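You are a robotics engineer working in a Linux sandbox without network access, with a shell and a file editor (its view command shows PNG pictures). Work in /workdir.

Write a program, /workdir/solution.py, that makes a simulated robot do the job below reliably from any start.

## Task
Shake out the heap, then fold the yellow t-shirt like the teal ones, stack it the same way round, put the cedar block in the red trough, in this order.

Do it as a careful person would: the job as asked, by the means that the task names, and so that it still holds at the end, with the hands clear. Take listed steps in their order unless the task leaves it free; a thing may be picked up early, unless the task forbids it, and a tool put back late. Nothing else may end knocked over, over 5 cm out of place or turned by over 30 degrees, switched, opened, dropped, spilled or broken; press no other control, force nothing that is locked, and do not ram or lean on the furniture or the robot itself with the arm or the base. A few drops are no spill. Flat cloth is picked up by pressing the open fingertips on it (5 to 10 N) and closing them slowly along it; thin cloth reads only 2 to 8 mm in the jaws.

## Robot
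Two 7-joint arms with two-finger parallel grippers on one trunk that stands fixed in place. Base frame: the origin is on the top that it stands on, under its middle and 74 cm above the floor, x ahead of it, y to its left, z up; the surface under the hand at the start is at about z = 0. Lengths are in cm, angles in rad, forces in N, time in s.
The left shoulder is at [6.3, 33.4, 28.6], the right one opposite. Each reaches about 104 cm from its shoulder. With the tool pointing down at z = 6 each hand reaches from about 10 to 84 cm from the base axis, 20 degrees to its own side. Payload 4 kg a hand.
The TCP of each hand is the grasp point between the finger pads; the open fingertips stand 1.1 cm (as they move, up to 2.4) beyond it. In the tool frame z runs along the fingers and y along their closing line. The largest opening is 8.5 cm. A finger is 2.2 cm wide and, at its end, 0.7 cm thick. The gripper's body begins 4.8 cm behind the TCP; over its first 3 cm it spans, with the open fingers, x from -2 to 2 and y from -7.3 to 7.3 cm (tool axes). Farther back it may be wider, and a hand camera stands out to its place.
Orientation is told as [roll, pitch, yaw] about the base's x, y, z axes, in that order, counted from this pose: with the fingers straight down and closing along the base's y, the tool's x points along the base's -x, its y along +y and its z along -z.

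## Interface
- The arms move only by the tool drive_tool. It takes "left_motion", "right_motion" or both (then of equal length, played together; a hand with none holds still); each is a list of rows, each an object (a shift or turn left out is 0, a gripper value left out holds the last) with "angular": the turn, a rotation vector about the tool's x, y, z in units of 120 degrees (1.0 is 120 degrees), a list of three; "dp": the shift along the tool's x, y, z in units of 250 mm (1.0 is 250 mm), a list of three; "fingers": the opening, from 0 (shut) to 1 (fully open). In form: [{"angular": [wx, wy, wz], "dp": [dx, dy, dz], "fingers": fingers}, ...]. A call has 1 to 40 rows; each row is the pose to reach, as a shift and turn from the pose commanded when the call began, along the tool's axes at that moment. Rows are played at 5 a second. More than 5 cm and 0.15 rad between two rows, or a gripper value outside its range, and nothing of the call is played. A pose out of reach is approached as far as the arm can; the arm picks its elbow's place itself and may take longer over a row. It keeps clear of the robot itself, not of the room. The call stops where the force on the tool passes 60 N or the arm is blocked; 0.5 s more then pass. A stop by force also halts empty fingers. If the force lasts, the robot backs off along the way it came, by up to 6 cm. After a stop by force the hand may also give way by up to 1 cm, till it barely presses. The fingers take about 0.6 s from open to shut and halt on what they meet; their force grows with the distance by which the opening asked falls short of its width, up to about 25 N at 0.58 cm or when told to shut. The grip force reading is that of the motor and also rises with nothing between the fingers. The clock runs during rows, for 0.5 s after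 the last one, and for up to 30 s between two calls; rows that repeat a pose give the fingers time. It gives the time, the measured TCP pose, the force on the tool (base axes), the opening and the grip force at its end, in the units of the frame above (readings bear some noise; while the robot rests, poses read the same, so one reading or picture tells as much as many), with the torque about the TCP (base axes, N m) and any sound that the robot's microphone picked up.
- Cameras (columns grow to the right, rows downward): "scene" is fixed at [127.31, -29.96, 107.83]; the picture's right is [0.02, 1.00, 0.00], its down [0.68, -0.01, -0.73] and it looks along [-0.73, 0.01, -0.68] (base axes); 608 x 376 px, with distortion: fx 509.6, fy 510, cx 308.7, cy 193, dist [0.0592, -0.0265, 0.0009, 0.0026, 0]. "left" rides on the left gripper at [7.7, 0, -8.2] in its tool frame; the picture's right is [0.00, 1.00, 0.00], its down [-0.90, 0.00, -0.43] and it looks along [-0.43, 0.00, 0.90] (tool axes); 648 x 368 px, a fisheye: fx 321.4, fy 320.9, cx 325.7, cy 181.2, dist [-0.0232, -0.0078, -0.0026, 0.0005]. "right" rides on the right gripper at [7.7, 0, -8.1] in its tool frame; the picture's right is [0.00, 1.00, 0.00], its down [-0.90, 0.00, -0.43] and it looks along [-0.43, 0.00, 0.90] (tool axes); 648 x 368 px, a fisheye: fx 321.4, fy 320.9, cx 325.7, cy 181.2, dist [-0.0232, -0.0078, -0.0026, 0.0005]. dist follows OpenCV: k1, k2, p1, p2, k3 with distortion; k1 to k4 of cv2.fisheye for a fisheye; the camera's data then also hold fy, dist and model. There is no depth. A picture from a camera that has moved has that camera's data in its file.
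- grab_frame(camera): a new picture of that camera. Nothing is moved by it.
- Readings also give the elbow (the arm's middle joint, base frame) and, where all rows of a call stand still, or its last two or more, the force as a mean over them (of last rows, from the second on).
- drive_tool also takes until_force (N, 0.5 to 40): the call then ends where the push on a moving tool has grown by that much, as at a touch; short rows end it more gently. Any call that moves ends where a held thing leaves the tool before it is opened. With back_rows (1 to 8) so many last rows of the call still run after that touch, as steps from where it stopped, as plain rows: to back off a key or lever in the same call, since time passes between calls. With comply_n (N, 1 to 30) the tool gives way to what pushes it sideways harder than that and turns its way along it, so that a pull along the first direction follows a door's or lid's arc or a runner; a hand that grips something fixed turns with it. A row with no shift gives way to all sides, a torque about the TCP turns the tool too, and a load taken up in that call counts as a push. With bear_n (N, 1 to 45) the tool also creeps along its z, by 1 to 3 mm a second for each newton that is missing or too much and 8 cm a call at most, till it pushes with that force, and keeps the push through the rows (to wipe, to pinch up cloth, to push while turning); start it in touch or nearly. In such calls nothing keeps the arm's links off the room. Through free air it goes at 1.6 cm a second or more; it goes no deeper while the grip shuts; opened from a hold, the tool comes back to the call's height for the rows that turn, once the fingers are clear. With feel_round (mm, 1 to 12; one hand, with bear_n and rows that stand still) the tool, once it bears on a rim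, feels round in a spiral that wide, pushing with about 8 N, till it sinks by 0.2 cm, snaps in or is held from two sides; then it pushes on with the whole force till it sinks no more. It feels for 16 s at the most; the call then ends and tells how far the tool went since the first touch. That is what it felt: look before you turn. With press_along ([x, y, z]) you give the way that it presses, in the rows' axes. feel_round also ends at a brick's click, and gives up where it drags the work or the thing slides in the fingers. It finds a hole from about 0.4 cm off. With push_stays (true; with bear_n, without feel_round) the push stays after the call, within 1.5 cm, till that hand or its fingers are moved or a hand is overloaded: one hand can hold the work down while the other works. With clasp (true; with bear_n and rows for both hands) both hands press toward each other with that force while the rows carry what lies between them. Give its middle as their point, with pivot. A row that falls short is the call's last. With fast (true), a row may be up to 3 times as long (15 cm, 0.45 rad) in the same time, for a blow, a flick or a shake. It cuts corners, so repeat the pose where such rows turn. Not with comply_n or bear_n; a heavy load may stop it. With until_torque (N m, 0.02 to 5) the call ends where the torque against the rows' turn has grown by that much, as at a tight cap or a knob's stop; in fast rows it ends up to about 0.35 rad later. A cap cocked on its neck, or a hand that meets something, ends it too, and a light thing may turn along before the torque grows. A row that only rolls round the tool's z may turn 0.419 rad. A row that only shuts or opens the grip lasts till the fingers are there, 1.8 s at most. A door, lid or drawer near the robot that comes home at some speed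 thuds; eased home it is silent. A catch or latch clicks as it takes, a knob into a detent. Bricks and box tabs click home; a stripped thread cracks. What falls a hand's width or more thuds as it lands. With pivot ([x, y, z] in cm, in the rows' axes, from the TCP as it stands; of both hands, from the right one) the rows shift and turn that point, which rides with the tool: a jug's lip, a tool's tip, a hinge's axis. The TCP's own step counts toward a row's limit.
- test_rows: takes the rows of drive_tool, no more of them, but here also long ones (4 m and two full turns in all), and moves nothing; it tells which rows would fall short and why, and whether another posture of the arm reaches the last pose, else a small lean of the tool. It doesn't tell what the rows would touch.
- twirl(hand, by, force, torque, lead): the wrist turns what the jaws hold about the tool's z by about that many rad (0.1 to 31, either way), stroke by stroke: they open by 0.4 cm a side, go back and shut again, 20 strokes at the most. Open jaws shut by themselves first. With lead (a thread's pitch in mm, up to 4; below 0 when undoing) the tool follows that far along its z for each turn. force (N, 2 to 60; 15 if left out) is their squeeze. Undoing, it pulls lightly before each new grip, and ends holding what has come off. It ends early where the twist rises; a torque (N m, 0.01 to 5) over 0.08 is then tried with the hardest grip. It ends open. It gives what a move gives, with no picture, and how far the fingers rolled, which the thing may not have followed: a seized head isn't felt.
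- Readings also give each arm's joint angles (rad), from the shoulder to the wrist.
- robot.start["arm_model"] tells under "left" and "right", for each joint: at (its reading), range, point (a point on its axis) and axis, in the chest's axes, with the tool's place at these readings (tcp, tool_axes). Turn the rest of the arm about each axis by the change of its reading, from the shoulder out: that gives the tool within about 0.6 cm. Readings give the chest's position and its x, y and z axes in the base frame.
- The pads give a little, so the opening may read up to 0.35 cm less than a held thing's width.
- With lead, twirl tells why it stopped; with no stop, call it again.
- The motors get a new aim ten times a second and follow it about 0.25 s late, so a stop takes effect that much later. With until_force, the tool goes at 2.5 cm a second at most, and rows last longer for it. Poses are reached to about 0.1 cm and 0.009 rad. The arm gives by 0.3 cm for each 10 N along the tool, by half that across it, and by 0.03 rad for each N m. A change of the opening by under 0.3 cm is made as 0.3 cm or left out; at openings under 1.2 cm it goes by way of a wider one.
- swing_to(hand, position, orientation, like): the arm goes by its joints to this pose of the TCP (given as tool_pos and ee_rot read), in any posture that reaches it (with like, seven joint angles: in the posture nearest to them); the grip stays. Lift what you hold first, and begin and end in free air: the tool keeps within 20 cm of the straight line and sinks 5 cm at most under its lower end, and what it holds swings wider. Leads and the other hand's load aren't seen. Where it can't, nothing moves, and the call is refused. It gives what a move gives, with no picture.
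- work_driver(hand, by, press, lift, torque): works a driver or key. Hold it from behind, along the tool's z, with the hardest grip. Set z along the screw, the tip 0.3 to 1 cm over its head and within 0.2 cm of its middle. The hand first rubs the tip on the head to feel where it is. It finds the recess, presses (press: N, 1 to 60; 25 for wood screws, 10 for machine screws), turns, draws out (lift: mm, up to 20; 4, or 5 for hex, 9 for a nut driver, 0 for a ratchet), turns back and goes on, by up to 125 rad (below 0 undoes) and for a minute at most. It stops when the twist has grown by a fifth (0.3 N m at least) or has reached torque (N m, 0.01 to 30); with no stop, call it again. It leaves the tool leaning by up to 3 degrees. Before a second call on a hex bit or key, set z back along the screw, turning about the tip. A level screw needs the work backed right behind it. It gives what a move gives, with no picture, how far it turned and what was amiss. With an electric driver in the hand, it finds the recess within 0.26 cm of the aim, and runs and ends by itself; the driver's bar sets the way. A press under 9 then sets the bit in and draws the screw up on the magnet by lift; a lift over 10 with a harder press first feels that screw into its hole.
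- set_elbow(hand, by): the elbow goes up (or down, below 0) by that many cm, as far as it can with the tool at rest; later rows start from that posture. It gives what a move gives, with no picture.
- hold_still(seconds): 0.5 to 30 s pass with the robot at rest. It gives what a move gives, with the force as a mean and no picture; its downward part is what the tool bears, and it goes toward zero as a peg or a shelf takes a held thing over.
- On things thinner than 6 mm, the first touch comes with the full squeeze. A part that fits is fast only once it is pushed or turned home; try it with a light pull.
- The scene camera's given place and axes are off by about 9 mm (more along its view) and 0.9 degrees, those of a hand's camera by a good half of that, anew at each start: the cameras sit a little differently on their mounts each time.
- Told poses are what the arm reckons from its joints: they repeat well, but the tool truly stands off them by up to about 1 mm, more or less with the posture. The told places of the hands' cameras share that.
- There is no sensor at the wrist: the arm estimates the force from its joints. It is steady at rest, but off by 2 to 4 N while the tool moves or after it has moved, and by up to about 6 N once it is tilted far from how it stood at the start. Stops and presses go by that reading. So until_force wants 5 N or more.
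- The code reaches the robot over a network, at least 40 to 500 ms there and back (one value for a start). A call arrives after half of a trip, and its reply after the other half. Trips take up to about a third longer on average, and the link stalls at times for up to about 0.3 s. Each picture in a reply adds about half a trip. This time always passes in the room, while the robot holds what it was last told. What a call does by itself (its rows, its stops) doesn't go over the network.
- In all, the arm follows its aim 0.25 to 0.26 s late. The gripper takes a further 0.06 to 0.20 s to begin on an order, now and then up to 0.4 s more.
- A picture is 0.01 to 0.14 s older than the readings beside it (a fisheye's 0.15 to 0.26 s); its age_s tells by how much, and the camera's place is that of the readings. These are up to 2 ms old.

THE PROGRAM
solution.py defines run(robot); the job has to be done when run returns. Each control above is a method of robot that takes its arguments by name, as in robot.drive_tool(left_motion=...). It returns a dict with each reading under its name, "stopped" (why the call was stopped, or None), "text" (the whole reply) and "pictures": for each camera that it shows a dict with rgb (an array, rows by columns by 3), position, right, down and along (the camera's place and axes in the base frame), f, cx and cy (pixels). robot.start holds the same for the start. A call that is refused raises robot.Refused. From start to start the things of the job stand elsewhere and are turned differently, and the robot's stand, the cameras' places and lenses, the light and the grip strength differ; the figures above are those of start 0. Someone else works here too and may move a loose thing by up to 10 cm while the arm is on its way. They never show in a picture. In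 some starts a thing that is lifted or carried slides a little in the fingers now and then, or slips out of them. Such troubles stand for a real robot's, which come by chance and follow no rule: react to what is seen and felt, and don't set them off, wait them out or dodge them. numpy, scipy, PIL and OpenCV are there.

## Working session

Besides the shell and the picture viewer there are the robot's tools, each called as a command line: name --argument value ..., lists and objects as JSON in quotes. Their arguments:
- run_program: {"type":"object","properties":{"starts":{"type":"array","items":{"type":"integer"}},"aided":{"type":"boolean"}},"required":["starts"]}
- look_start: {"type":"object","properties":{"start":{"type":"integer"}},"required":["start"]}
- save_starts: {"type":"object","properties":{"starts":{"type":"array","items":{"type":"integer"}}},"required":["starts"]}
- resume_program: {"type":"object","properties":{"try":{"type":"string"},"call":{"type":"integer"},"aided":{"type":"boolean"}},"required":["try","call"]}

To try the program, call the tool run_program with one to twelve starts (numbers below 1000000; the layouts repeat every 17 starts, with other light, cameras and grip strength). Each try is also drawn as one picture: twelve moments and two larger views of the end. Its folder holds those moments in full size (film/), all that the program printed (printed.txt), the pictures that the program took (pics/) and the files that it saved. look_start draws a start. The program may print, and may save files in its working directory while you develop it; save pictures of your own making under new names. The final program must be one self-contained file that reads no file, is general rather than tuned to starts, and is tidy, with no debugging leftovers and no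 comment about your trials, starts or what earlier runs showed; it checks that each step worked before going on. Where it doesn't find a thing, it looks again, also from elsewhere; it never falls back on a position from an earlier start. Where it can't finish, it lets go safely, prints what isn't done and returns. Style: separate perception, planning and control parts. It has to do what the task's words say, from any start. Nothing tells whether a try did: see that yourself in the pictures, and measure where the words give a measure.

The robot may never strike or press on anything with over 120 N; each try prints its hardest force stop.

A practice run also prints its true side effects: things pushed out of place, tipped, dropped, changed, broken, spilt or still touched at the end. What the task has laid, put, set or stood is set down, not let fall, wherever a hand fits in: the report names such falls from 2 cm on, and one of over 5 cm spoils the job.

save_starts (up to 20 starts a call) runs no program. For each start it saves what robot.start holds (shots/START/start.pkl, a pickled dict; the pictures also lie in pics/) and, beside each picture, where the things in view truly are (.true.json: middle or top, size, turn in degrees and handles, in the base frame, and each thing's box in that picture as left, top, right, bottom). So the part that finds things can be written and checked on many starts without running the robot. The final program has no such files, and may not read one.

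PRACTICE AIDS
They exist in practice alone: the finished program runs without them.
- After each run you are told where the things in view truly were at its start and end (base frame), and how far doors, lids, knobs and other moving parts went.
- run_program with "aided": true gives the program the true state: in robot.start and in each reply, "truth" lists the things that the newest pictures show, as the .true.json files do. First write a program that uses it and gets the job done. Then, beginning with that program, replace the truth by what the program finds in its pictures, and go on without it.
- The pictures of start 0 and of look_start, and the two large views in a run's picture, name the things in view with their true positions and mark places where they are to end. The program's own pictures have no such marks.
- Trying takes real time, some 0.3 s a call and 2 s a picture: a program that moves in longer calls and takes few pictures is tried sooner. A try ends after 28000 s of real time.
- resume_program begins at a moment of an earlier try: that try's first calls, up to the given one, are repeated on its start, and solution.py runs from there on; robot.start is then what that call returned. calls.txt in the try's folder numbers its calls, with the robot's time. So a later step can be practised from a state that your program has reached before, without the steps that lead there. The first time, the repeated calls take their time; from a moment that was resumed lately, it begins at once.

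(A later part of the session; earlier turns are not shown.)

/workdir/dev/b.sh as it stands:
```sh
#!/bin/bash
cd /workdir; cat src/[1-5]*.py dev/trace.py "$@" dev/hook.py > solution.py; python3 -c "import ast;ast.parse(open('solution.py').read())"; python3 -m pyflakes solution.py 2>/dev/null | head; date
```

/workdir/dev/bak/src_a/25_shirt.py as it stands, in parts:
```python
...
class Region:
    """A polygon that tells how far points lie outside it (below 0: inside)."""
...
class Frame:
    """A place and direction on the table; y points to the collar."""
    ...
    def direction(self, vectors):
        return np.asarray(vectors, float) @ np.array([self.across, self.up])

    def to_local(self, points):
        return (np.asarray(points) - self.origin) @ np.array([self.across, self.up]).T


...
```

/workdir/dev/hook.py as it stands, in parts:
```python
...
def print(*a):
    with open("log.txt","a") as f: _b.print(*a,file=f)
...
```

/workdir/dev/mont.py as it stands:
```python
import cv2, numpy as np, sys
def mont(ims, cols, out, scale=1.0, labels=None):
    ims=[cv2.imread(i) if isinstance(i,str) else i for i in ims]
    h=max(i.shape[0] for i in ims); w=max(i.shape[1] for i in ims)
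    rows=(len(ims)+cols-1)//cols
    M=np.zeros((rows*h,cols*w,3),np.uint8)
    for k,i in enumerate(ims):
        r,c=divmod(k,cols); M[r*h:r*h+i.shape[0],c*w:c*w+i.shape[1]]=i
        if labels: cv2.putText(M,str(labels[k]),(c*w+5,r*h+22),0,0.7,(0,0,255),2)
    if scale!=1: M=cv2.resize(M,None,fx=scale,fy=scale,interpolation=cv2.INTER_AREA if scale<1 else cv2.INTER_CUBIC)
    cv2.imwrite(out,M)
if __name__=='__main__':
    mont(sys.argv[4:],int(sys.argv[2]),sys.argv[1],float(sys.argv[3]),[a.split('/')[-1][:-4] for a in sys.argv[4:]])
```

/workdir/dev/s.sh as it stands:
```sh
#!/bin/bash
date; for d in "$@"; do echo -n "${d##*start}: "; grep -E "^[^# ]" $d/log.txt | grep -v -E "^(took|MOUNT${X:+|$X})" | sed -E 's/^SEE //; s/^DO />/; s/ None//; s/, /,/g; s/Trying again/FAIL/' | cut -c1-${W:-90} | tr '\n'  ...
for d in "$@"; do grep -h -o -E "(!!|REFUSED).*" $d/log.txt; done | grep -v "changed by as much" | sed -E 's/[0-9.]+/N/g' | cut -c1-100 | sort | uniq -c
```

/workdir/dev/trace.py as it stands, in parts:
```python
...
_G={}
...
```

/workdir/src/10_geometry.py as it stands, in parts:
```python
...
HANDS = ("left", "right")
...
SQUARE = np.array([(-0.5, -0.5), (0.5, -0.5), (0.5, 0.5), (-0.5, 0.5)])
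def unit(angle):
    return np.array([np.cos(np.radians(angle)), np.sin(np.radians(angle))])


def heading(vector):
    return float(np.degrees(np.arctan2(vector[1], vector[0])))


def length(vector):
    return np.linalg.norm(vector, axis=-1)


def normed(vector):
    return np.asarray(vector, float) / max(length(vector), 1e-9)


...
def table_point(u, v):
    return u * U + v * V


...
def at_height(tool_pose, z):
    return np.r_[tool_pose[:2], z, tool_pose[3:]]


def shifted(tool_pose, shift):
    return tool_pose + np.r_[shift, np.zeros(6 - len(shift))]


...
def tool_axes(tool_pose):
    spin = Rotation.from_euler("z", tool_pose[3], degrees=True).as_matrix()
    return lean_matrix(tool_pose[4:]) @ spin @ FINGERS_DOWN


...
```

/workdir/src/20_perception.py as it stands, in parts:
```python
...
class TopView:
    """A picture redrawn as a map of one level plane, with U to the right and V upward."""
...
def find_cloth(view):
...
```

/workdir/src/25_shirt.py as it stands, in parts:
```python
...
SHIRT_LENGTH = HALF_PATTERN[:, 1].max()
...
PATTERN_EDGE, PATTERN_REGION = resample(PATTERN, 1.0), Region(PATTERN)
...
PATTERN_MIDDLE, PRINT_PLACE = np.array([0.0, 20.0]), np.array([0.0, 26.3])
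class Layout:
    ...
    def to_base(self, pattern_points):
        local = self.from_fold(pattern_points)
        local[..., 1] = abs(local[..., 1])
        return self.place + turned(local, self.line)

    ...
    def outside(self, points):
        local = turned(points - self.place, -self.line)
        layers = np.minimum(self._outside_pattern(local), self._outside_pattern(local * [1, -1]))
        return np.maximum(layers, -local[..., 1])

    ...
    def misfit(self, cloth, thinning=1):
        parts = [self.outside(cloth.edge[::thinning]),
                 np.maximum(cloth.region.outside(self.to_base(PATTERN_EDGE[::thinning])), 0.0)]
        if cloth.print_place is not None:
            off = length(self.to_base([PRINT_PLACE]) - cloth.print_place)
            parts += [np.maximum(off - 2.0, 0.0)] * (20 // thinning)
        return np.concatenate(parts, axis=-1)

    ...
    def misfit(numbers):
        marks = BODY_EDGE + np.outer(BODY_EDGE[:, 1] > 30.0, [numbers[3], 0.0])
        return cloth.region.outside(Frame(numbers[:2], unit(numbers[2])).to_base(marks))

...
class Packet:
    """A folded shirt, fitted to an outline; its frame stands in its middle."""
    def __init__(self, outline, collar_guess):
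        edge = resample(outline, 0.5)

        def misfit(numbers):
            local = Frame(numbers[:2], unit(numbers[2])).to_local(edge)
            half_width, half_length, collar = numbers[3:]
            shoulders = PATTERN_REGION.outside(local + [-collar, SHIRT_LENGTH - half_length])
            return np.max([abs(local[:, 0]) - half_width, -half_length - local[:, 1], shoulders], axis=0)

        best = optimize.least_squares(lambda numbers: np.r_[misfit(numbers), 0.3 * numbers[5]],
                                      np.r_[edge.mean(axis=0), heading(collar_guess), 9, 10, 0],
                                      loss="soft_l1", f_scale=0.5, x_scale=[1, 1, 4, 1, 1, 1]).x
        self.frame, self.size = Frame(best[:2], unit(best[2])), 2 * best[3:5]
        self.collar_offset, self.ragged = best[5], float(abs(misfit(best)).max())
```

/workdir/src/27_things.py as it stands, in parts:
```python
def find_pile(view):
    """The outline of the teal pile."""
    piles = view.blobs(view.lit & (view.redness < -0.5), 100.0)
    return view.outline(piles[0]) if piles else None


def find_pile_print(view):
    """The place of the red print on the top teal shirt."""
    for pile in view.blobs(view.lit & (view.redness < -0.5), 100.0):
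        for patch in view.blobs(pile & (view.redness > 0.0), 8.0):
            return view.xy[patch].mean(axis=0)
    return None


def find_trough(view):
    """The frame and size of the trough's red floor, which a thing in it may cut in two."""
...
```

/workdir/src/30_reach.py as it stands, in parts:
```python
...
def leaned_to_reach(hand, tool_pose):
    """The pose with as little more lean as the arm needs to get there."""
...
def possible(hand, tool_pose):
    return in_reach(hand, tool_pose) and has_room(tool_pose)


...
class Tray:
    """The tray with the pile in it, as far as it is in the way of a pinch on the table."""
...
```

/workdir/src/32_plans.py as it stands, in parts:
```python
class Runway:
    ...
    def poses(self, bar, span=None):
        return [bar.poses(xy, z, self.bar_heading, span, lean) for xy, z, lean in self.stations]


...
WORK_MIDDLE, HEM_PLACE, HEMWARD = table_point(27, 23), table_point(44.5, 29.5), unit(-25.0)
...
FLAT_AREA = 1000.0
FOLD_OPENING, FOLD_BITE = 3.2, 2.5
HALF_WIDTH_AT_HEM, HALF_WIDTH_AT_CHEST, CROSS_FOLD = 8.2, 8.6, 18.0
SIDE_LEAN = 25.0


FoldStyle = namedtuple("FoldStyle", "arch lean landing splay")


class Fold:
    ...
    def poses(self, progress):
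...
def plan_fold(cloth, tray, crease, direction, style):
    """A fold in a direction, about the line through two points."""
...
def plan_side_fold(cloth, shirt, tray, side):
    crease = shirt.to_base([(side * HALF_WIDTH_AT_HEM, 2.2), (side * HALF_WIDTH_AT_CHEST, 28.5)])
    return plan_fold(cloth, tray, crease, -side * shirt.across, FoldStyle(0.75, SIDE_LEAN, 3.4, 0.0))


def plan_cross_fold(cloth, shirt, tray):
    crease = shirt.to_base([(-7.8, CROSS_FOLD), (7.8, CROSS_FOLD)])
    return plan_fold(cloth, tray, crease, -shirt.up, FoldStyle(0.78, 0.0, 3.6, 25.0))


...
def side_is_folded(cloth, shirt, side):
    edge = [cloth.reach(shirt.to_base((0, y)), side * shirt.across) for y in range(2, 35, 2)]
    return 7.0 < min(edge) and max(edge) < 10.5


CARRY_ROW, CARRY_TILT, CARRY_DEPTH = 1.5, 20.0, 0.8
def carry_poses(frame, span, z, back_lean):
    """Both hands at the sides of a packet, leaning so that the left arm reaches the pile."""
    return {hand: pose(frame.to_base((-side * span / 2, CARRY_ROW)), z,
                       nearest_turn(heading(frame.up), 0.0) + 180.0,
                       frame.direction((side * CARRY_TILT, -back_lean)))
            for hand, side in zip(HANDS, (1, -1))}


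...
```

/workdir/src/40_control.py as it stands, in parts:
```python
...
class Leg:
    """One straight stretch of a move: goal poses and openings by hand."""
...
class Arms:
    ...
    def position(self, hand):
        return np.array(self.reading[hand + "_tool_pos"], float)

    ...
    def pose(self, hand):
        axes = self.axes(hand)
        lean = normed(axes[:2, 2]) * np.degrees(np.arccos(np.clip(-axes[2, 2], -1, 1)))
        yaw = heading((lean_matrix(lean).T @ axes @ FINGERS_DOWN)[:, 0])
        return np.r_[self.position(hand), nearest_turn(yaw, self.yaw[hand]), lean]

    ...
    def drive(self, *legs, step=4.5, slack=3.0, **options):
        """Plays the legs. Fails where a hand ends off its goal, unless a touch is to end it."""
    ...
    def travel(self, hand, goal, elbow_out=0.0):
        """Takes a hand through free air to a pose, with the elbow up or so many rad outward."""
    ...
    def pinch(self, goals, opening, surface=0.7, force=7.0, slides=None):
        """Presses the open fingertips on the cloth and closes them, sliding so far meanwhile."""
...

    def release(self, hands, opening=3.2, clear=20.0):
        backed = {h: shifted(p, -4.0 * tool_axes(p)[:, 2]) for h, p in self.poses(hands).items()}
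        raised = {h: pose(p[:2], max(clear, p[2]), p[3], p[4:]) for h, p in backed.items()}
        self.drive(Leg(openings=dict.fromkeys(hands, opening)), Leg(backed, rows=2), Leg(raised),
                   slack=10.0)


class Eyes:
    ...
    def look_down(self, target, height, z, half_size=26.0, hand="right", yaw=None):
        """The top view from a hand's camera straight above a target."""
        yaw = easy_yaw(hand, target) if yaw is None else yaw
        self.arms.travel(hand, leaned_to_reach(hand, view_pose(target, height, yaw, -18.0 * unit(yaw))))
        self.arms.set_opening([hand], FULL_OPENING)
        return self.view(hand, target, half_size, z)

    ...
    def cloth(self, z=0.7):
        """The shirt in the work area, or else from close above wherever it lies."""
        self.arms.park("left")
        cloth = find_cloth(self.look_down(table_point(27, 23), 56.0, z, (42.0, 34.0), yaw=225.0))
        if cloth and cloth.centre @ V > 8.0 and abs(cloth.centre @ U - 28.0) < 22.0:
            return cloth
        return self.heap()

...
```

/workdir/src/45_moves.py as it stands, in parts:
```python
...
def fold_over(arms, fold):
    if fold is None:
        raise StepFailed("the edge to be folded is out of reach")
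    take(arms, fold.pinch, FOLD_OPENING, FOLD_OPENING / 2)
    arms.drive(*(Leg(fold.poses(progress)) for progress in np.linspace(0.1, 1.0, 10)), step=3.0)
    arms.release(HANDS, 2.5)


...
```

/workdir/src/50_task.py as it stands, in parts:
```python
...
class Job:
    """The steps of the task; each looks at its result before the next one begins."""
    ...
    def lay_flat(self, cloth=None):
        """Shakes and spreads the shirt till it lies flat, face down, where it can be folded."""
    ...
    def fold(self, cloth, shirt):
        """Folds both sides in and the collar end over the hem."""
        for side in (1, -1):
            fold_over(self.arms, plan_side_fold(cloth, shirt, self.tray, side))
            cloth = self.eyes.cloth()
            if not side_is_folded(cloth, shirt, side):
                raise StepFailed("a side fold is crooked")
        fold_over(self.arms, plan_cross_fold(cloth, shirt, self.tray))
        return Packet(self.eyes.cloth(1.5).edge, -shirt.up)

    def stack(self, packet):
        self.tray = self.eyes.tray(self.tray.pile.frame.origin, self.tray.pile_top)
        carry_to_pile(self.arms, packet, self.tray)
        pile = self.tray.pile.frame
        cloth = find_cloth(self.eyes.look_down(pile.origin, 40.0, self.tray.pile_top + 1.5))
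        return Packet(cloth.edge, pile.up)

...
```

View /workdir/dev/m0.png

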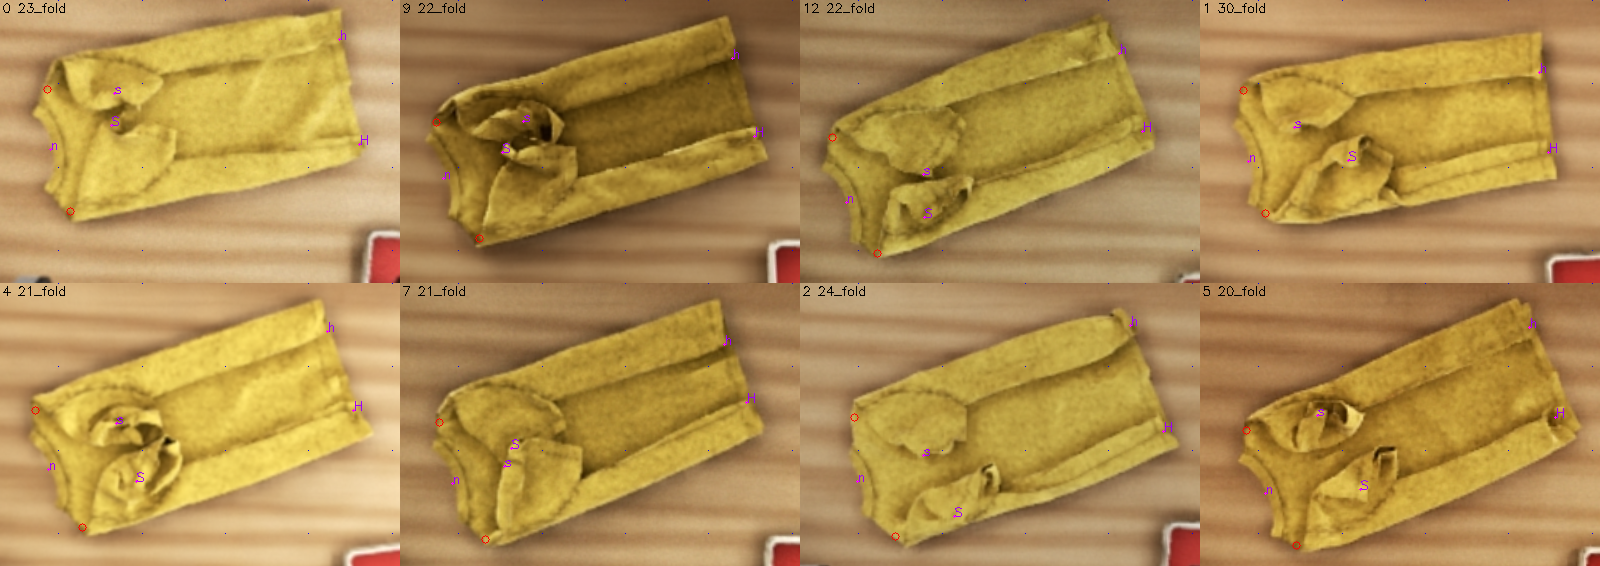

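```bash
cd /workdir; python3 - <<'E'
import re
def sub(f,a,b):
    s=open(f).read(); assert a in s,(f,a); open(f,'w').write(s.replace(a,b))
sub('src/32_plans.py','''FOLD_OPENING, FOLD_BITE = 3.2, 2.5
HALF_WIDTH_AT_HEM, HALF_WIDTH_AT_CHEST, CROSS_FOLD = 8.2, 8.6, 18.0
SIDE_LEAN = 25.0


FoldStyle = namedtuple("FoldStyle", "arch lean landing splay")
''','''FOLD_OPENING, FOLD_BITE = 2.4, 1.8
HALF_WIDTH_AT_HEM, HALF_WIDTH_AT_CHEST = 7.5, 7.7
FoldStyle = namedtuple("FoldStyle", "arch lean landing splay wipe")
SIDE_FOLD, CROSS_FOLD = FoldStyle(0.75, 25.0, 3.4, 0.0, 0.0), FoldStyle(0.78, 0.0, 4.2, 25.0, 3.5)
''')
sub('src/32_plans.py','FoldStyle(0.75, SIDE_LEAN, 3.4, 0.0))','SIDE_FOLD)')
sub('src/32_plans.py','''def plan_cross_fold(cloth, shirt, tray):
    crease = shirt.to_base([(-7.8, CROSS_FOLD), (7.8, CROSS_FOLD)])
    return plan_fold(cloth, tray, crease, -shirt.up, FoldStyle(0.78, 0.0, 3.6, 25.0))''','''def plan_cross_fold(cloth, strip, tray):
    crease = strip.to_base([(-7.5, -0.8), (7.5, -0.8)])
    return plan_fold(cloth, tray, crease, -strip.up, CROSS_FOLD)''')
sub('src/32_plans.py','return 7.0 < min(edge) and max(edge) < 10.5','return 7.0 < min(edge) and max(edge) < 10.3')
sub('src/25_shirt.py','''        best = optimize.least_squares(lambda numbers: np.r_[misfit(numbers), 0.3 * numbers[5]],
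                                      np.r_[edge.mean(axis=0), heading(collar_guess), 9, 10, 0],
                                      loss="soft_l1", f_scale=0.5, x_scale=[1, 1, 4, 1, 1, 1]).x''','''        extent = np.ptp(Frame((0, 0), collar_guess).to_local(edge), axis=0)
        best = optimize.least_squares(lambda numbers: np.r_[misfit(numbers), 0.3 * numbers[5]],
                                      np.r_[edge.mean(axis=0), heading(collar_guess), extent / 2 - 0.5, 0],
                                      loss="soft_l1", f_scale=0.5, x_scale=[1, 1, 4, 1, 1, 1]).x''')
sub('src/45_moves.py','''step=3.0)
    arms.release(HANDS, 2.5)''','''step=3.0)
    arms.release(HANDS, 2.5, dict.fromkeys(HANDS, fold.style.wipe * fold.direction))''')
sub('src/40_control.py','''    def release(self, hands, opening=3.2, clear=20.0):
        backed = {h: shifted(p, -4.0 * tool_axes(p)[:, 2]) for h, p in self.poses(hands).items()}
        raised = {h: pose(p[:2], max(clear, p[2]), p[3], p[4:]) for h, p in backed.items()}
        self.drive(Leg(openings=dict.fromkeys(hands, opening)), Leg(backed, rows=2), Leg(raised),
                   slack=10.0)''','''    def release(self, hands, opening=3.2, wipes=None):
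        """Opens the fingers, strokes them so far over the cloth, and lifts them clear."""
        wiped = {h: shifted(p, wipes[h] if wipes else []) for h, p in self.poses(hands).items()}
        backed = {h: shifted(p, -4.0 * tool_axes(p)[:, 2]) for h, p in wiped.items()}
        raised = {h: leaned_to_reach(h, at_height(p, max(20.0, p[2]))) for h, p in backed.items()}
        self.drive(Leg(openings=dict.fromkeys(hands, opening)), Leg(wiped, rows=3), Leg(backed, rows=2),
                   Leg(raised), slack=10.0)''')
sub('src/50_task.py','''        fold_over(self.arms, plan_cross_fold(cloth, shirt, self.tray))''','''        fold_over(self.arms, plan_cross_fold(cloth, Packet(cloth.edge, shirt.up).frame, self.tray))''')
E
cat > dev/r.py <<'E'

# ---- resume harness ----
def _resumed(robot,src):
    import pickle,glob,re
    job=Job(robot); line=[l for l in open(f"/workdir/runs/{src}/log.txt") if l.startswith("MOUNT")][0]
    a=[float(x) for x in re.findall(r"-?[0-9.]+",line)]; job.eyes.mount=np.array(a[:6]); near=np.array(a[6:8]); top=a[8]
    cam=pickle.load(open(sorted(glob.glob(f"/workdir/runs/{src}/*right_tray.pkl"))[0],"rb"))["cam"]
    view=TopView(cam,near+4*V,30.,top-.8); o,m=find_pile(view),find_pile_print(view)
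    job.tray=Tray(Packet(o,o.mean(axis=0)-m),top,*find_trough(TopView(cam,near,34.,1.1)))
    return job
def _shots(robot,tag,*cams):
    robot.tag="raw"+tag
    for c in cams: robot.grab_frame(camera=c)
def _side(job):
    f=job.tray.pile.frame
    job.arms.travel("right",pose(f.to_base((-12,14)),9,heading(f.direction((12,-14)))+360,(0,0)))
    _shots(_G["robot"],"side","right")
E
cat > dev/x8.py <<'E'
def run(robot):
    job=_resumed(robot,"014_start4")
    packet=job.fold(*job.lay_flat())
    arms,tray=job.arms,job.tray
    span = packet.size[0] - 2 * CARRY_DEPTH
    above = carry_poses(packet.frame, span, 18.0, 18.0)
    arms.travel("right", above["right"], elbow_out=0.8)
    arms.travel("left", above["left"])
    arms.pinch(above, 4.8, surface=1.4, force=8.0)
    _shots(robot,"pinched","left","right")
    span = length(arms.position("left") - arms.position("right")) - 1.2
    arms.drive(Leg(carry_poses(packet.frame, span, 20.0, 18.0)), step=3.0)
    _shots(robot,"lifted","left","right","scene")
    goal = tray.pile.frame
    arms.drive(Leg(carry_poses(goal, span, 20.0, 28.0)), step=3.0)
    arms.drive(Leg(carry_poses(goal, span, tray.pile_top + 3.3, 28.0)), step=1.5, slack=1.5)
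    _shots(robot,"down","left","right","scene")
    arms.release(HANDS, 4.8)
    arms.drive(Leg({"left": pose(WORK_MIDDLE, 30.0, arms.pose("left")[3])}))
    robot.tag="stack"; pile=tray.pile.frame
    Packet(find_cloth(job.eyes.look_down(pile.origin, 40.0, tray.pile_top + 1.5)).edge,pile.up)
E
dev/b.sh dev/r.py dev/x8.py; grep -n -E "SHOT|BODY|took" runs/014_start4/log.txt | tail -22 | cut -c1-60 | head -12; grep -A8 "DO carry" runs/014_start4/log.txt | cut -c1-170
```

```text
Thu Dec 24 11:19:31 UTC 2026
73:took [0.35, 0.43]
83:#69 SHOT 17 right ends [[40.2, -5.7, 1.4], [65.5, -9.8, 0
90:took [0.23, 0.27]
100:#83 SHOT 18 right shoulders [[54.7, -2.9, 0.8], [41.9, -
102:BODY 1.2 [22.0, 18.2] [44.5, 24.9, 147.2]
108:took [0.31, 0.27]
117:#96 SHOT 19 right hem [[57.0, 1.5, 1.0], [46.2, -21.9, 0
119:BODY 0.7 [19.3, 18.8] [44.4, 29.7, 154.2]
125:took [0.27, 0.23]
131:#106 SHOT 20 right fold [[54.1, -5.7, 0.8], [46.3, -21.7
138:took [0.2, 0.27]
144:#116 SHOT 21 right fold [[54.1, -5.7, 0.8], [49.6, -14.5
DO carry
#135 swing t414 w1062 r[45.7,-16.3,17.9] f[0.6,-1.6,-0.2] o8.5 g0 q[-0.4,-0.7,-0.6]
#136 swing t418 w1066 l[53.6,-0.8,17.9] f[3.2,-0.6,-1.6] o2.5 g0 q[0.4,-0.2,-0.1]
#137 drive t420 w1070 l[53.7,-0.8,3.6] f[3.2,-2.3,-0.1] o4.8 g0 q[0.4,-0.2,0.0] r[45.8,-16.4,3.6] f[1.0,-1.3,0.2] o4.8 g0 q[-0.3,-0.6,-0.5]
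#138 drive t423 w1092 l[53.1,-1.3,2.9] f[1.1,-2.2,8.1] o0.66 g9 q[0.4,-0.2,0.0] r[45.8,-15.8,2.9] f[2.1,0.9,7.3] o0.86 g9 q[-0.3,-0.6,-0.5]
#139 drive t425 w1108 l[53.0,-1.7,19.5] f[3.4,-1.4,-1.0] o0.59 g6 q[0.4,-0.2,-0.1] r[46.2,-15.3,19.7] f[0.4,-0.5,-0.7] o0.74 g6 q[-0.3,-0.7,-0.6]
#140 drive t430 w1138 l[29.1,-43.4,19.9] f[0.7,1.2,0.7] o0.47 g30 q[1.2,0.1,-1.9] r[41.2,-52.4,19.9] f[0.6,2.5,1.7] o0.7 g6 q[-0.6,-0.7,0.8]
#141 drive t433 w1156 l[29.1,-43.4,7.9] f[0.4,-0.5,4.2] o0.47 g31 q[1.2,0.0,-1.7] r[41.2,-52.4,7.7] f[0.6,2.4,3.5] o0.74 g6 q[-0.6,-0.6,0.7]
#142 drive t435 w1168 l[29.2,-41.1,19.8] f[0.7,0.3,-0.7] o4.84 g0 q[1.2,0.1,-1.8] r[43.3,-51.8,19.9] f[-0.3,0.4,0.1] o4.84 g0 q[-0.6,-0.7,0.8]
```

resume_program --try "014_start4" --call 95 --aided true

```text
start 4: the program ran to its end; ended at 356 s after 21 calls; force stops 0; side effects: none; picture: runs/015_start4/film.png
truly, at the start (base frame, cm): yellow t-shirt middle [9.9, -18.3, 3.0], its own corners (two of the hem, then the upper outer ends) [[12.6, -13.1, 0.2], [17.9, -17.0, 0.2], [15.9, -23.7, 0.2], [6.3, -18.2, 0.1]], the middle of its top edge [13.7, -21.8, 3.8], 21% lying open; cedar block middle [53.6, -62.2, 1.2], turned 120.0 degrees; red trough top [43.8, -36.0, 0.4], turned -38.0 degrees; folded teal t-shirt middle [34.1, -49.1, 3.4], turned -37.0 degrees; folded teal t-shirt middle [33.8, -48.1, 1.4], turned -39.0 degrees; drawer tray middle [36.4, -45.5, 0.9], turned -38.0 degrees; orange napkin middle [69.7, -45.9, 1.8], its own corners [[69.0, -43.9, 0.1], [78.8, -40.4, 0.1], [62.8, -51.3, 4.0], [59.1, -54.5, 0.1]], 22% lying open
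truly, at the end (base frame, cm): yellow t-shirt middle [34.3, -1.3, 0.8], its own corners (two of the hem, then the upper outer ends) [[53.0, -7.2, 1.0], [50.2, -12.6, 1.4], [26.3, -0.4, 2.6], [27.4, 3.0, 0.9]], the middle of its top edge [18.8, 6.5, 0.2], 53% lying open; cedar block middle [53.6, -62.2, 1.2], turned 120.0 degrees; red trough top [43.8, -36.0, 0.4], turned -38.0 degrees
```

```bash
cd /workdir; dev/s.sh runs/015*;  WIN=27,23,24,22 Z=1 python3 dev/o.py 3 1.25 runs/015*/s0*.pkl
```

```text
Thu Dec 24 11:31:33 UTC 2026
4: PACKET [34.2,-49.1] 52.7 [16.5,18.6] 0.1 0.8 1135 0.1 BODY 0.8 [19.3,18.9] [44.4,29.7,154.2] >fold SIDE True [8.2,8.3,8.6,8.6,8.7,8.5,8.4,8.5,8.5] >fold SIDE True [7.8,8.0,8.2,8.4,8.5,8.4,8.2,8.1,7.7] PACKET [274.2,-120.3] 153.6 [16.9,571.8] -0.2 1.2 >fold CRASH Traceback (most recent call last): <run_path>.StepFailed: the edge to be folded is out of reach  t355 w102
    r=f(*a,**k)
  File "solution.py", line 1058, in fold_over
    raise StepFailed("the edge to be folded is out of reach")
<run_path>.StepFailed: the edge to be folded is out of reach
```

View /workdir/dev/m0.png

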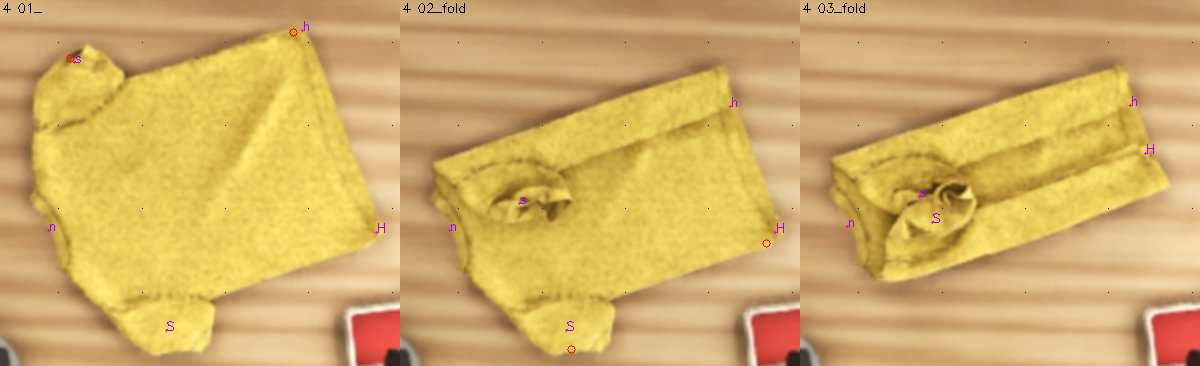

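```bash
cd /workdir; cat > dev/sub.py <<'E'
def sub(f,a,b):
    f='/workdir/'+f; s=open(f).read(); assert s.count(a)==1,(f,s.count(a),a); open(f,'w').write(s.replace(a,b))
E
python3 - <<'E'
import sys; sys.path.insert(0,'dev'); from sub import sub
sub('src/25_shirt.py','''            shoulders = PATTERN_REGION.outside(local + [-collar, SHIRT_LENGTH - half_length])
''','''            shoulders = PATTERN_REGION.outside(np.maximum(
                local + [-collar, SHIRT_LENGTH - half_length], [-np.inf, PATTERN_MIDDLE[1]]))
''')
sub('src/32_plans.py','= 7.5, 7.7','= 7.8, 7.9')
E
cat > dev/t7.py <<'E'
import pickle,glob
for f in sorted(glob.glob('/workdir/src/[123]*.py')): exec(open(f).read())
class T: region=Region(SQUARE+500)
for f in ['runs/015_start4/s03_right_fold.pkl']+[sorted(glob.glob(f'runs/014_start{s}/*_fold.pkl'))[-2] for s in (0,9,12,1,4,7,2,5)]:
    c=find_cloth(TopView(pickle.load(open(f,'rb'))['cam'],table_point(27,23),(42,34),.7))
    p=Packet(c.edge,-HEMWARD); F=plan_cross_fold(c,p.frame,T)
    print(np.round(p.size,1),round(p.collar_offset,1),round(p.ragged,1),F and np.round(list(F.radii.values()),1), F and np.round([q[3] for q in F.pinch.poses.values()]))
E
python3 dev/t7.py; dev/b.sh dev/r.py dev/x8.py
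```

```text
[16.9 38.2] 0.4 1.0 [16.6 17.5] [219.  89.]
[19.6 37.9] -1.1 1.0 [17.8 16.3] [211. 101.]
[18.8 38.6] 0.4 1.1 [17.1 17.4] [217. 107.]
[18.4 38.4] -0.9 0.9 [17.4 16.7] [222.  92.]
[18.7 37.6] -0.8 0.8 [16.9 16.9] [209.  99.]
[18.6 38.2] 0.5 0.7 [16.7 17.4] [219.  89.]
[18.8 38.1] -0.3 1.0 [17.4 16.7] [221.  91.]
[19.3 37.8] 0.7 1.6 [16.6 16.1] [219.  89.]
[19.2 38.7] 0.2 1.1 [17.2 17.6] [224.  94.]
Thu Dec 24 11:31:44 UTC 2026
```

resume_program --try "014_start4" --call 95 --aided true

```text
start 4: the program ran to its end; ended at 446 s after 57 calls; force stops 0; side effects: none; picture: runs/016_start4/film.png
truly, at the start (base frame, cm): yellow t-shirt middle [9.9, -18.3, 3.0], its own corners (two of the hem, then the upper outer ends) [[12.6, -13.1, 0.2], [17.9, -17.0, 0.2], [15.9, -23.7, 0.2], [6.3, -18.2, 0.1]], the middle of its top edge [13.7, -21.8, 3.8], 21% lying open; cedar block middle [53.6, -62.2, 1.2], turned 120.0 degrees; red trough top [43.8, -36.0, 0.4], turned -38.0 degrees; folded teal t-shirt middle [34.1, -49.1, 3.4], turned -37.0 degrees; folded teal t-shirt middle [33.8, -48.1, 1.4], turned -39.0 degrees; drawer tray middle [36.4, -45.5, 0.9], turned -38.0 degrees; orange napkin middle [69.7, -45.9, 1.8], its own corners [[69.0, -43.9, 0.1], [78.8, -40.4, 0.1], [62.8, -51.3, 4.0], [59.1, -54.5, 0.1]], 22% lying open
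truly, at the end (base frame, cm): yellow t-shirt middle [33.9, -50.1, 6.1], its own corners (two of the hem, then the upper outer ends) [[33.9, -43.0, 5.2], [40.1, -47.5, 5.1], [37.1, -53.3, 5.4], [34.8, -46.8, 5.0]], the middle of its top edge [39.1, -42.3, 4.6], 27% lying open; cedar block middle [53.6, -62.2, 1.2], turned 120.0 degrees; red trough top [43.8, -36.0, 0.4], turned -38.0 degrees; folded teal t-shirt middle [34.0, -49.1, 3.4], turned -37.0 degrees; folded teal t-shirt middle [33.8, -48.1, 1.4], turned -39.0 degrees; drawer tray middle [36.4, -45.5, 0.9], turned -38.0 degrees
```

```bash
cd /workdir; dev/s.sh runs/016*; grep SHOT runs/016*/log.txt | awk '{print $1,$4,$5,$NF}' | tr '\n' ';'; RAW=1 python3 dev/o.py 3 0.8 $(ls runs/016*/s*.pkl | tail -n +4)
```

```text
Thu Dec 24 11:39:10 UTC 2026
4: PACKET [34.2,-49.1] 52.7 [16.5,18.6] 0.1 0.8 1135 0.1 BODY 0.8 [19.3,18.8] [44.4,29.7,154.2] >fold SIDE True [8.5,8.7,8.9,8.9,9.0,9.1,9.0,9.1,9.1] >fold SIDE True [8.4,8.6,8.7,8.7,8.6,8.5,8.6,8.6,8.2] PACKET [35.5,-1.8] 153.4 [17.7,38.2] 0.7 0.9 >fold PACKET [47.1,-6.9] -28.6 [18.0,20.2] -1.0 0.8 PACKET [34.3,-49.1] 52.3 [17.6,18.0] -0.7 1.3  t446 w368
#1 right [[57.0, 2.6;#11 right fold 3.4;#21 right fold 3.8;#37 right fold 3.5;#42 left rawpinched 3.9;#43 right rawpinched 3.9;#45 left rawlifted 20.0;#46 right rawlifted 20.0;#47 scene rawlifted 20.0;#50 left rawdown 9.1;#51 right rawdown 9.1;#52 scene rawdown 9.1;#57 right stack 8.9;
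```

View /workdir/dev/m0.png

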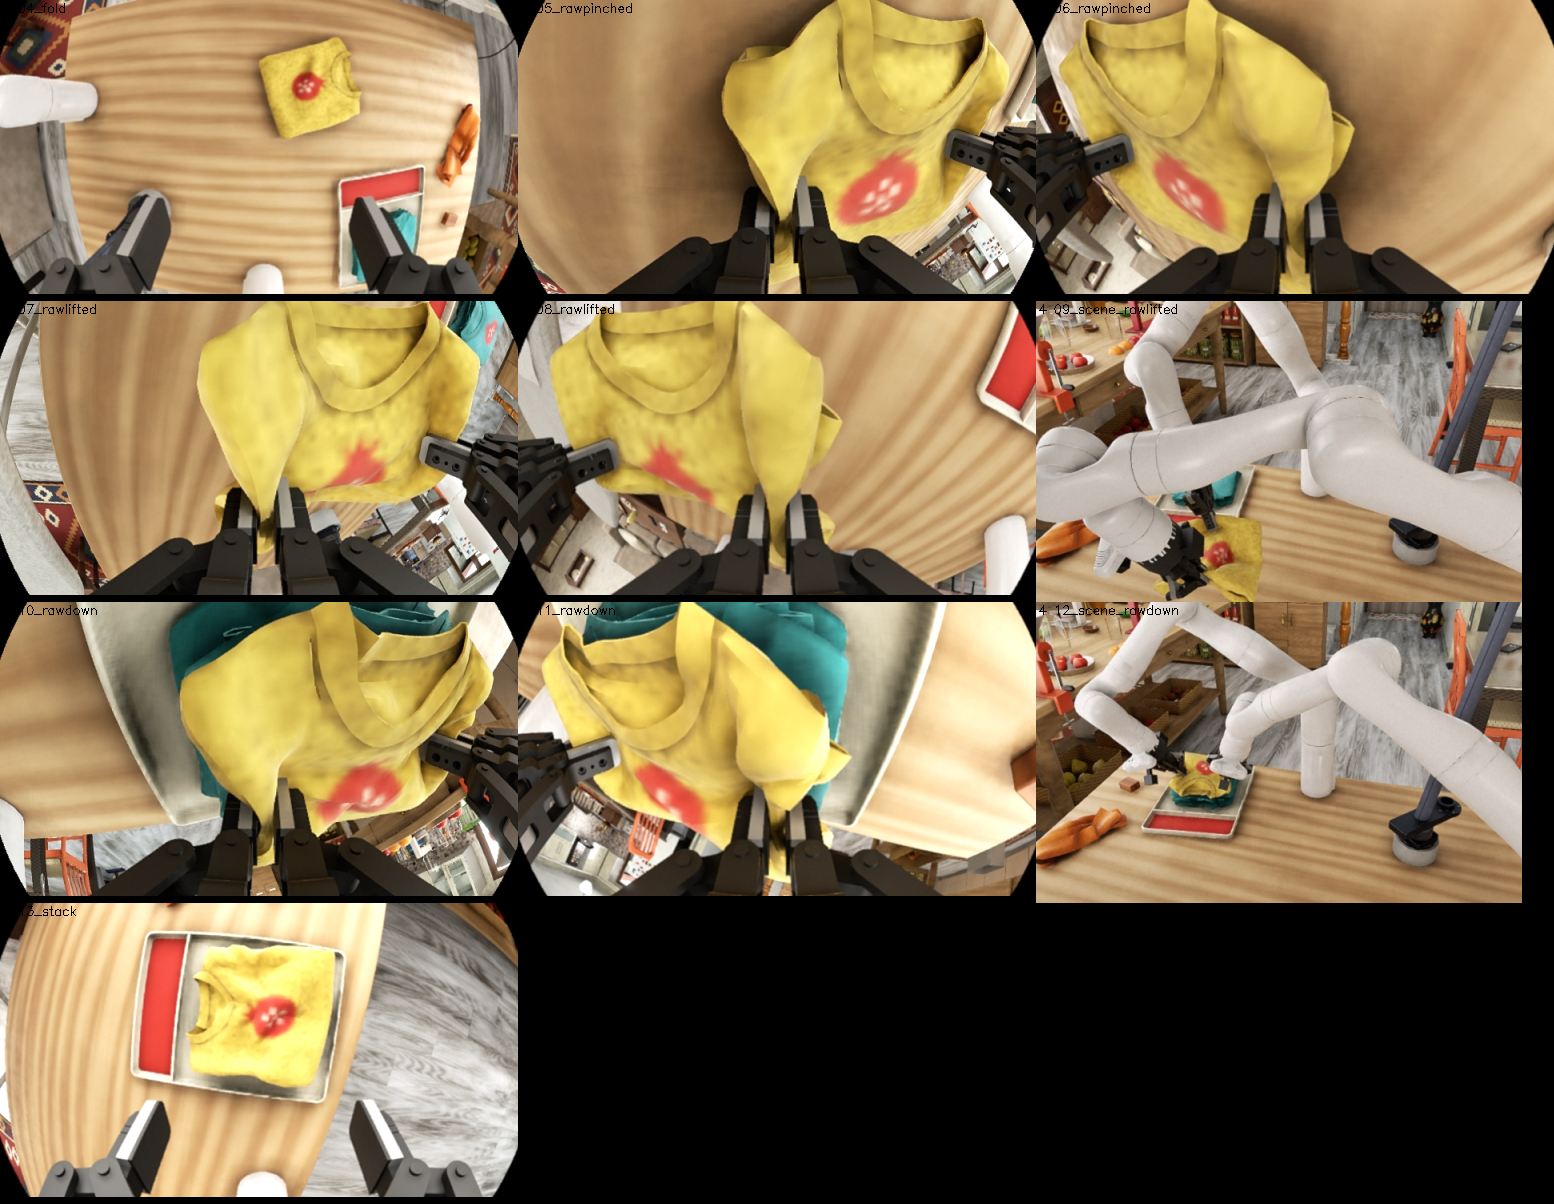

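```bash
cd /workdir; cat > dev/x9.py <<'E'
CARRY_ROW=3.5
PICK,PLACE,OPEN,SHRINK=22.,26.,4.8,0.8
PATH=[(-7.5,15.5),(-2,10.5),(0,6.5),(0,3.9)]
WIPE=0.
def run(robot):
    job=_resumed(robot,"014_start4")
    packet=Packet(job.eyes.cloth(1.5).edge,HEMWARD)
    arms,tray=job.arms,job.tray
    span = packet.size[0] - 2 * CARRY_DEPTH
    above = carry_poses(packet.frame, span, 18.0, PICK)
    arms.travel("right", above["right"], elbow_out=0.8)
    arms.travel("left", above["left"])
    arms.pinch(above, OPEN, surface=1.4, force=8.0)
    span = length(arms.position("left") - arms.position("right")) - SHRINK
    arms.drive(Leg(carry_poses(packet.frame, span, 22.0, PICK)), step=3.0)
    goal = tray.pile.frame
    way=[carry_poses(Frame(goal.to_base((0,y)),goal.up), span, tray.pile_top+z, PLACE) for y,z in [(PATH[0][0],17.5)]+PATH]
    arms.drive(Leg(way[0]), step=3.0)
    _shots(robot,"lifted","scene","right")
    arms.drive(*[Leg(p) for p in way[1:]], step=1.5, slack=1.5)
    _shots(robot,"down","right")
    arms.release(HANDS, OPEN, {"left":-WIPE*goal.across,"right":WIPE*goal.across})
    _shots(robot,"up","right")
    arms.drive(Leg({"left": pose(WORK_MIDDLE, 30.0, arms.pose("left")[3])}))
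    robot.tag="stack"; pile=tray.pile.frame
    Packet(find_cloth(job.eyes.look_down(pile.origin, 40.0, tray.pile_top + 1.5)).edge,pile.up)
    arms.travel("right",pose(pile.to_base((-17,2)),16,heading(pile.across)+360))
    arms.drive(Leg({"right":pose(pile.to_base((-17,2)),6,heading(pile.across)+360,35*pile.across)}))
    _shots(robot,"side","right")
E
sed -i 's/heading(pile.across)+360/heading(pile.across)+360/' dev/x9.py
cat > dev/t8.py <<'E'
import glob
for f in sorted(glob.glob('/workdir/src/[123]*.py')): exec(open(f).read())
CARRY_ROW=3.5
for o,h in [((34.6,-46.7),40.4),((34,-52),46.8),((34.7,-46.7),58.4),((33.8,-51.1),42.9),((34.2,-49.2),52.6)]:
    g=Frame(o,unit(h))
    print([[int(all(possible(k,p) for k,p in carry_poses(Frame(g.to_base((0,y)),g.up),14.5,4.4+z,l).items())) for y,z in [(-7.5,17.5),(-2,10.5),(0,3.9)]] for l in (10,18,22,26,30)])
E
python3 dev/t8.py; dev/b.sh dev/r.py dev/x9.py; tail -24 runs/016_start4/calls.txt | head -6 | cut -c1-100
```

```text
[[1, 1, 1], [1, 1, 1], [1, 1, 1], [1, 1, 1], [1, 1, 1]]
[[0, 0, 1], [0, 1, 1], [0, 1, 1], [0, 1, 1], [1, 1, 1]]
[[0, 1, 1], [1, 1, 1], [1, 1, 1], [1, 1, 1], [1, 1, 1]]
[[0, 1, 1], [0, 1, 1], [0, 1, 1], [1, 1, 1], [1, 1, 1]]
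[[0, 1, 1], [0, 1, 1], [1, 1, 1], [1, 1, 1], [1, 1, 1]]
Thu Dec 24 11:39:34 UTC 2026
129 398.4 s swing_to
130 404.9 s swing_to
131 406.6 s drive_tool
132 407.0 s grab_frame
133 410.8 s swing_to
134 414.9 s swing_to
```

```bash
cd /workdir; python3 - <<'E'
import sys; sys.path.insert(0,'dev'); from sub import sub
sub('dev/x9.py','''    arms.travel("right",pose(pile.to_base((-17,2)),16,heading(pile.across)+360))
    arms.drive(Leg({"right":pose(pile.to_base((-17,2)),6,heading(pile.across)+360,35*pile.across)}))
    _shots(robot,"side","right")''','''    d=normed(pile.direction((1,-.6)))
    arms.travel("left",pose(pile.origin-17*d,16,heading(d)+360,30*d))
    arms.drive(Leg({"left":pose(pile.origin-17*d,7,heading(d)+360,42*d)},{"left":8.5}))
    _shots(robot,"side","left")''')
E
dev/b.sh dev/r.py dev/x9.py
```

```text
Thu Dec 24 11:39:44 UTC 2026
```

resume_program --try "016_start4" --call 131 --aided true

```text
start 4: the program ran to its end; ended at 455 s after 20 calls; force stops 0; side effects: none; picture: runs/017_start4/film.png
truly, at the start (base frame, cm): yellow t-shirt middle [9.9, -18.3, 3.0], its own corners (two of the hem, then the upper outer ends) [[12.6, -13.1, 0.2], [17.9, -17.0, 0.2], [15.9, -23.7, 0.2], [6.3, -18.2, 0.1]], the middle of its top edge [13.7, -21.8, 3.8], 21% lying open; cedar block middle [53.6, -62.2, 1.2], turned 120.0 degrees; red trough top [43.8, -36.0, 0.4], turned -38.0 degrees; folded teal t-shirt middle [34.1, -49.1, 3.4], turned -37.0 degrees; folded teal t-shirt middle [33.8, -48.1, 1.4], turned -39.0 degrees; drawer tray middle [36.4, -45.5, 0.9], turned -38.0 degrees; orange napkin middle [69.7, -45.9, 1.8], its own corners [[69.0, -43.9, 0.1], [78.8, -40.4, 0.1], [62.8, -51.3, 4.0], [59.1, -54.5, 0.1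]], 22% lying open
truly, at the end (base frame, cm): yellow t-shirt middle [34.4, -49.6, 6.1], its own corners (two of the hem, then the upper outer ends) [[35.0, -42.4, 5.1], [40.1, -46.8, 5.1], [38.1, -52.6, 7.1], [35.3, -46.5, 5.0]], the middle of its top edge [40.0, -41.7, 4.6], 28% lying open; cedar block middle [53.6, -62.2, 1.2], turned 120.0 degrees; red trough top [43.8, -36.0, 0.4], turned -38.0 degrees; drawer tray middle [36.4, -45.5, 0.9], turned -38.0 degrees; folded teal t-shirt middle [33.8, -48.1, 1.4], turned -39.0 degrees; folded teal t-shirt middle [34.1, -49.1, 3.4], turned -37.0 degrees; orange napkin middle [69.7, -45.9, 1.8], its own corners [[69.0, -43.9, 0.1], [78.8, -40.4, 0.1], [62.8, -51.3, 4.0], [59.1, -54.5, 0.1]], 22% lying open
```

```bash
cd /workdir; cat > dev/c.sh <<'E'
d=$(ls -d runs/* | tail -1); dev/s.sh $d; grep SHOT $d/log.txt | awk '{print $1,$4,$5,$NF}' | tr '\n' ';'; RAW=1 python3 dev/o.py 3 ${S:-0.7} $(ls $d/s*.pkl | tail -n +${1:-2})
E
bash dev/c.sh
```

```text
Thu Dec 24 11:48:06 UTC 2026
4: PACKET [34.2,-49.1] 52.7 [16.5,18.6] 0.1 0.8 PACKET [47.1,-6.9] -28.3 [18.0,20.2] -1.0 0.7 PACKET [34.9,-48.7] 52.4 [18.0,18.4] -0.6 1.2  t454 w172
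#1 right [[53.1, 3.5;#8 scene rawlifted 22.2;#9 right rawlifted 22.2;#11 right rawdown 9.3;#13 right rawup 9.1;#17 right stack 9.1;#20 left rawside 9.1;
```

View /workdir/dev/m0.png

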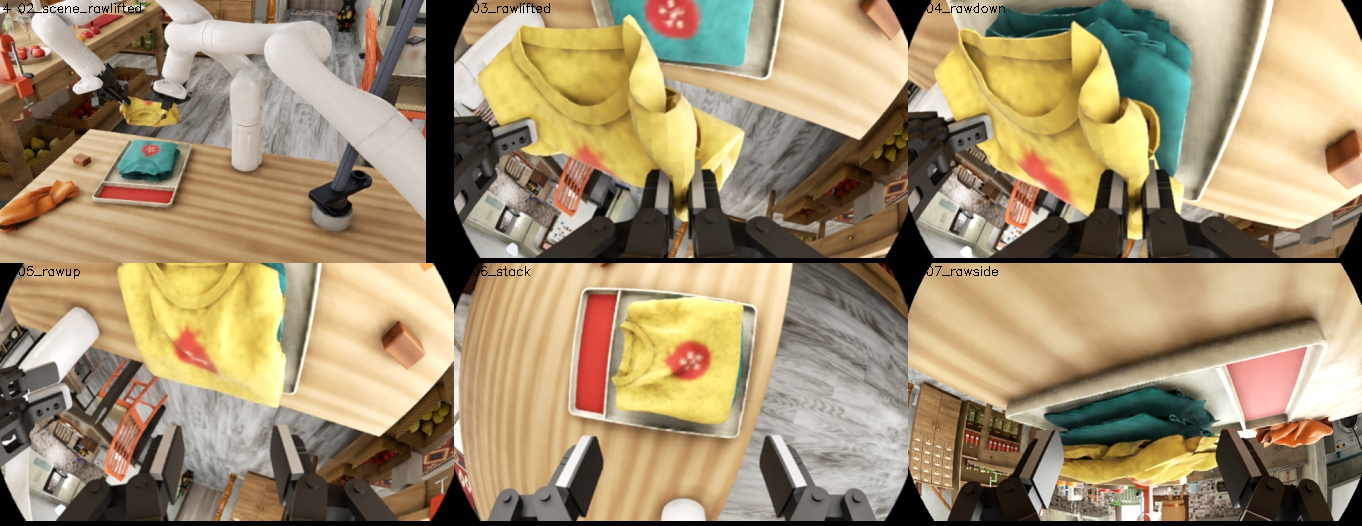

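```bash
cd /workdir; cat > dev/z.py <<'E'
import sys,pickle,glob
for f in sorted(glob.glob('/workdir/src/[123]*.py')): exec(open(f).read())
d=sorted(glob.glob('/workdir/runs/*'))[-1]; ld=lambda g,k=-1: pickle.load(open(sorted(glob.glob(d+'/'+g))[k],'rb'))['cam']
a=TopView(ld('s01*.pkl'),(47,-7),13,1.5,.065).rgb; b=TopView(ld('*stack.pkl'),(34.2,-49.1),13,5.9,.065).rgb
c=ld('*side.pkl')['rgb'][::-1,::-1][10:160,130:430]; c=cv2.resize(c,(int(a.shape[0]*2),a.shape[0]),interpolation=cv2.INTER_CUBIC)
cv2.imwrite('/workdir/dev/m0.png',np.hstack(([a] if len(sys.argv)>1 else [])+[b,c])[...,::-1])
E
python3 dev/z.py 1; grep -E "^#(4|5|6|7|10|12) " runs/017*/log.txt | cut -c1-170
```

```text
#4 drive t418 w12 l[54.0,-1.2,3.5] f[3.1,-2.0,-1.7] o4.84 g0 q[0.4,-0.3,-0.0] r[46.2,-15.7,3.5] f[0.5,-0.2,-0.2] o4.8 g0 q[-0.3,-0.6,-0.6]
#5 drive t421 w29 l[53.6,-1.5,3.0] f[4.4,-2.2,5.6] o0.74 g8 q[0.4,-0.3,0.0] r[46.2,-15.1,3.0] f[2.4,-0.9,8.5] o0.82 g11 q[-0.3,-0.6,-0.6]
#6 drive t424 w51 l[53.5,-2.1,21.5] f[4.2,-2.4,-2.2] o0.39 g30 q[0.4,-0.5,-0.2] r[46.6,-14.8,21.6] f[1.2,-0.2,-0.3] o0.66 g8 q[-0.4,-0.8,-0.7]
#7 drive t429 w87 l[25.9,-47.8,22.0] f[-0.2,-0.1,0.1] o0.39 g31 q[1.2,-0.1,-2.1] r[37.6,-56.8,21.9] f[-0.5,2.4,0.1] o0.66 g7 q[-0.9,-0.8,0.8]
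#10 drive t435 w131 l[30.5,-41.9,8.3] f[-0.3,-0.9,2.0] o0.39 g31 q[1.1,-0.2,-1.9] r[42.0,-50.9,8.3] f[0.7,1.9,1.5] o0.66 g8 q[-0.7,-0.8,0.6]
#12 drive t439 w156 l[30.5,-39.8,20.0] f[0.6,0.2,-0.4] o4.84 g0 q[1.1,-0.2,-2.0] r[44.1,-50.3,19.9] f[2.1,2.2,1.1] o4.8 g0 q[-0.6,-0.8,0.7]
```

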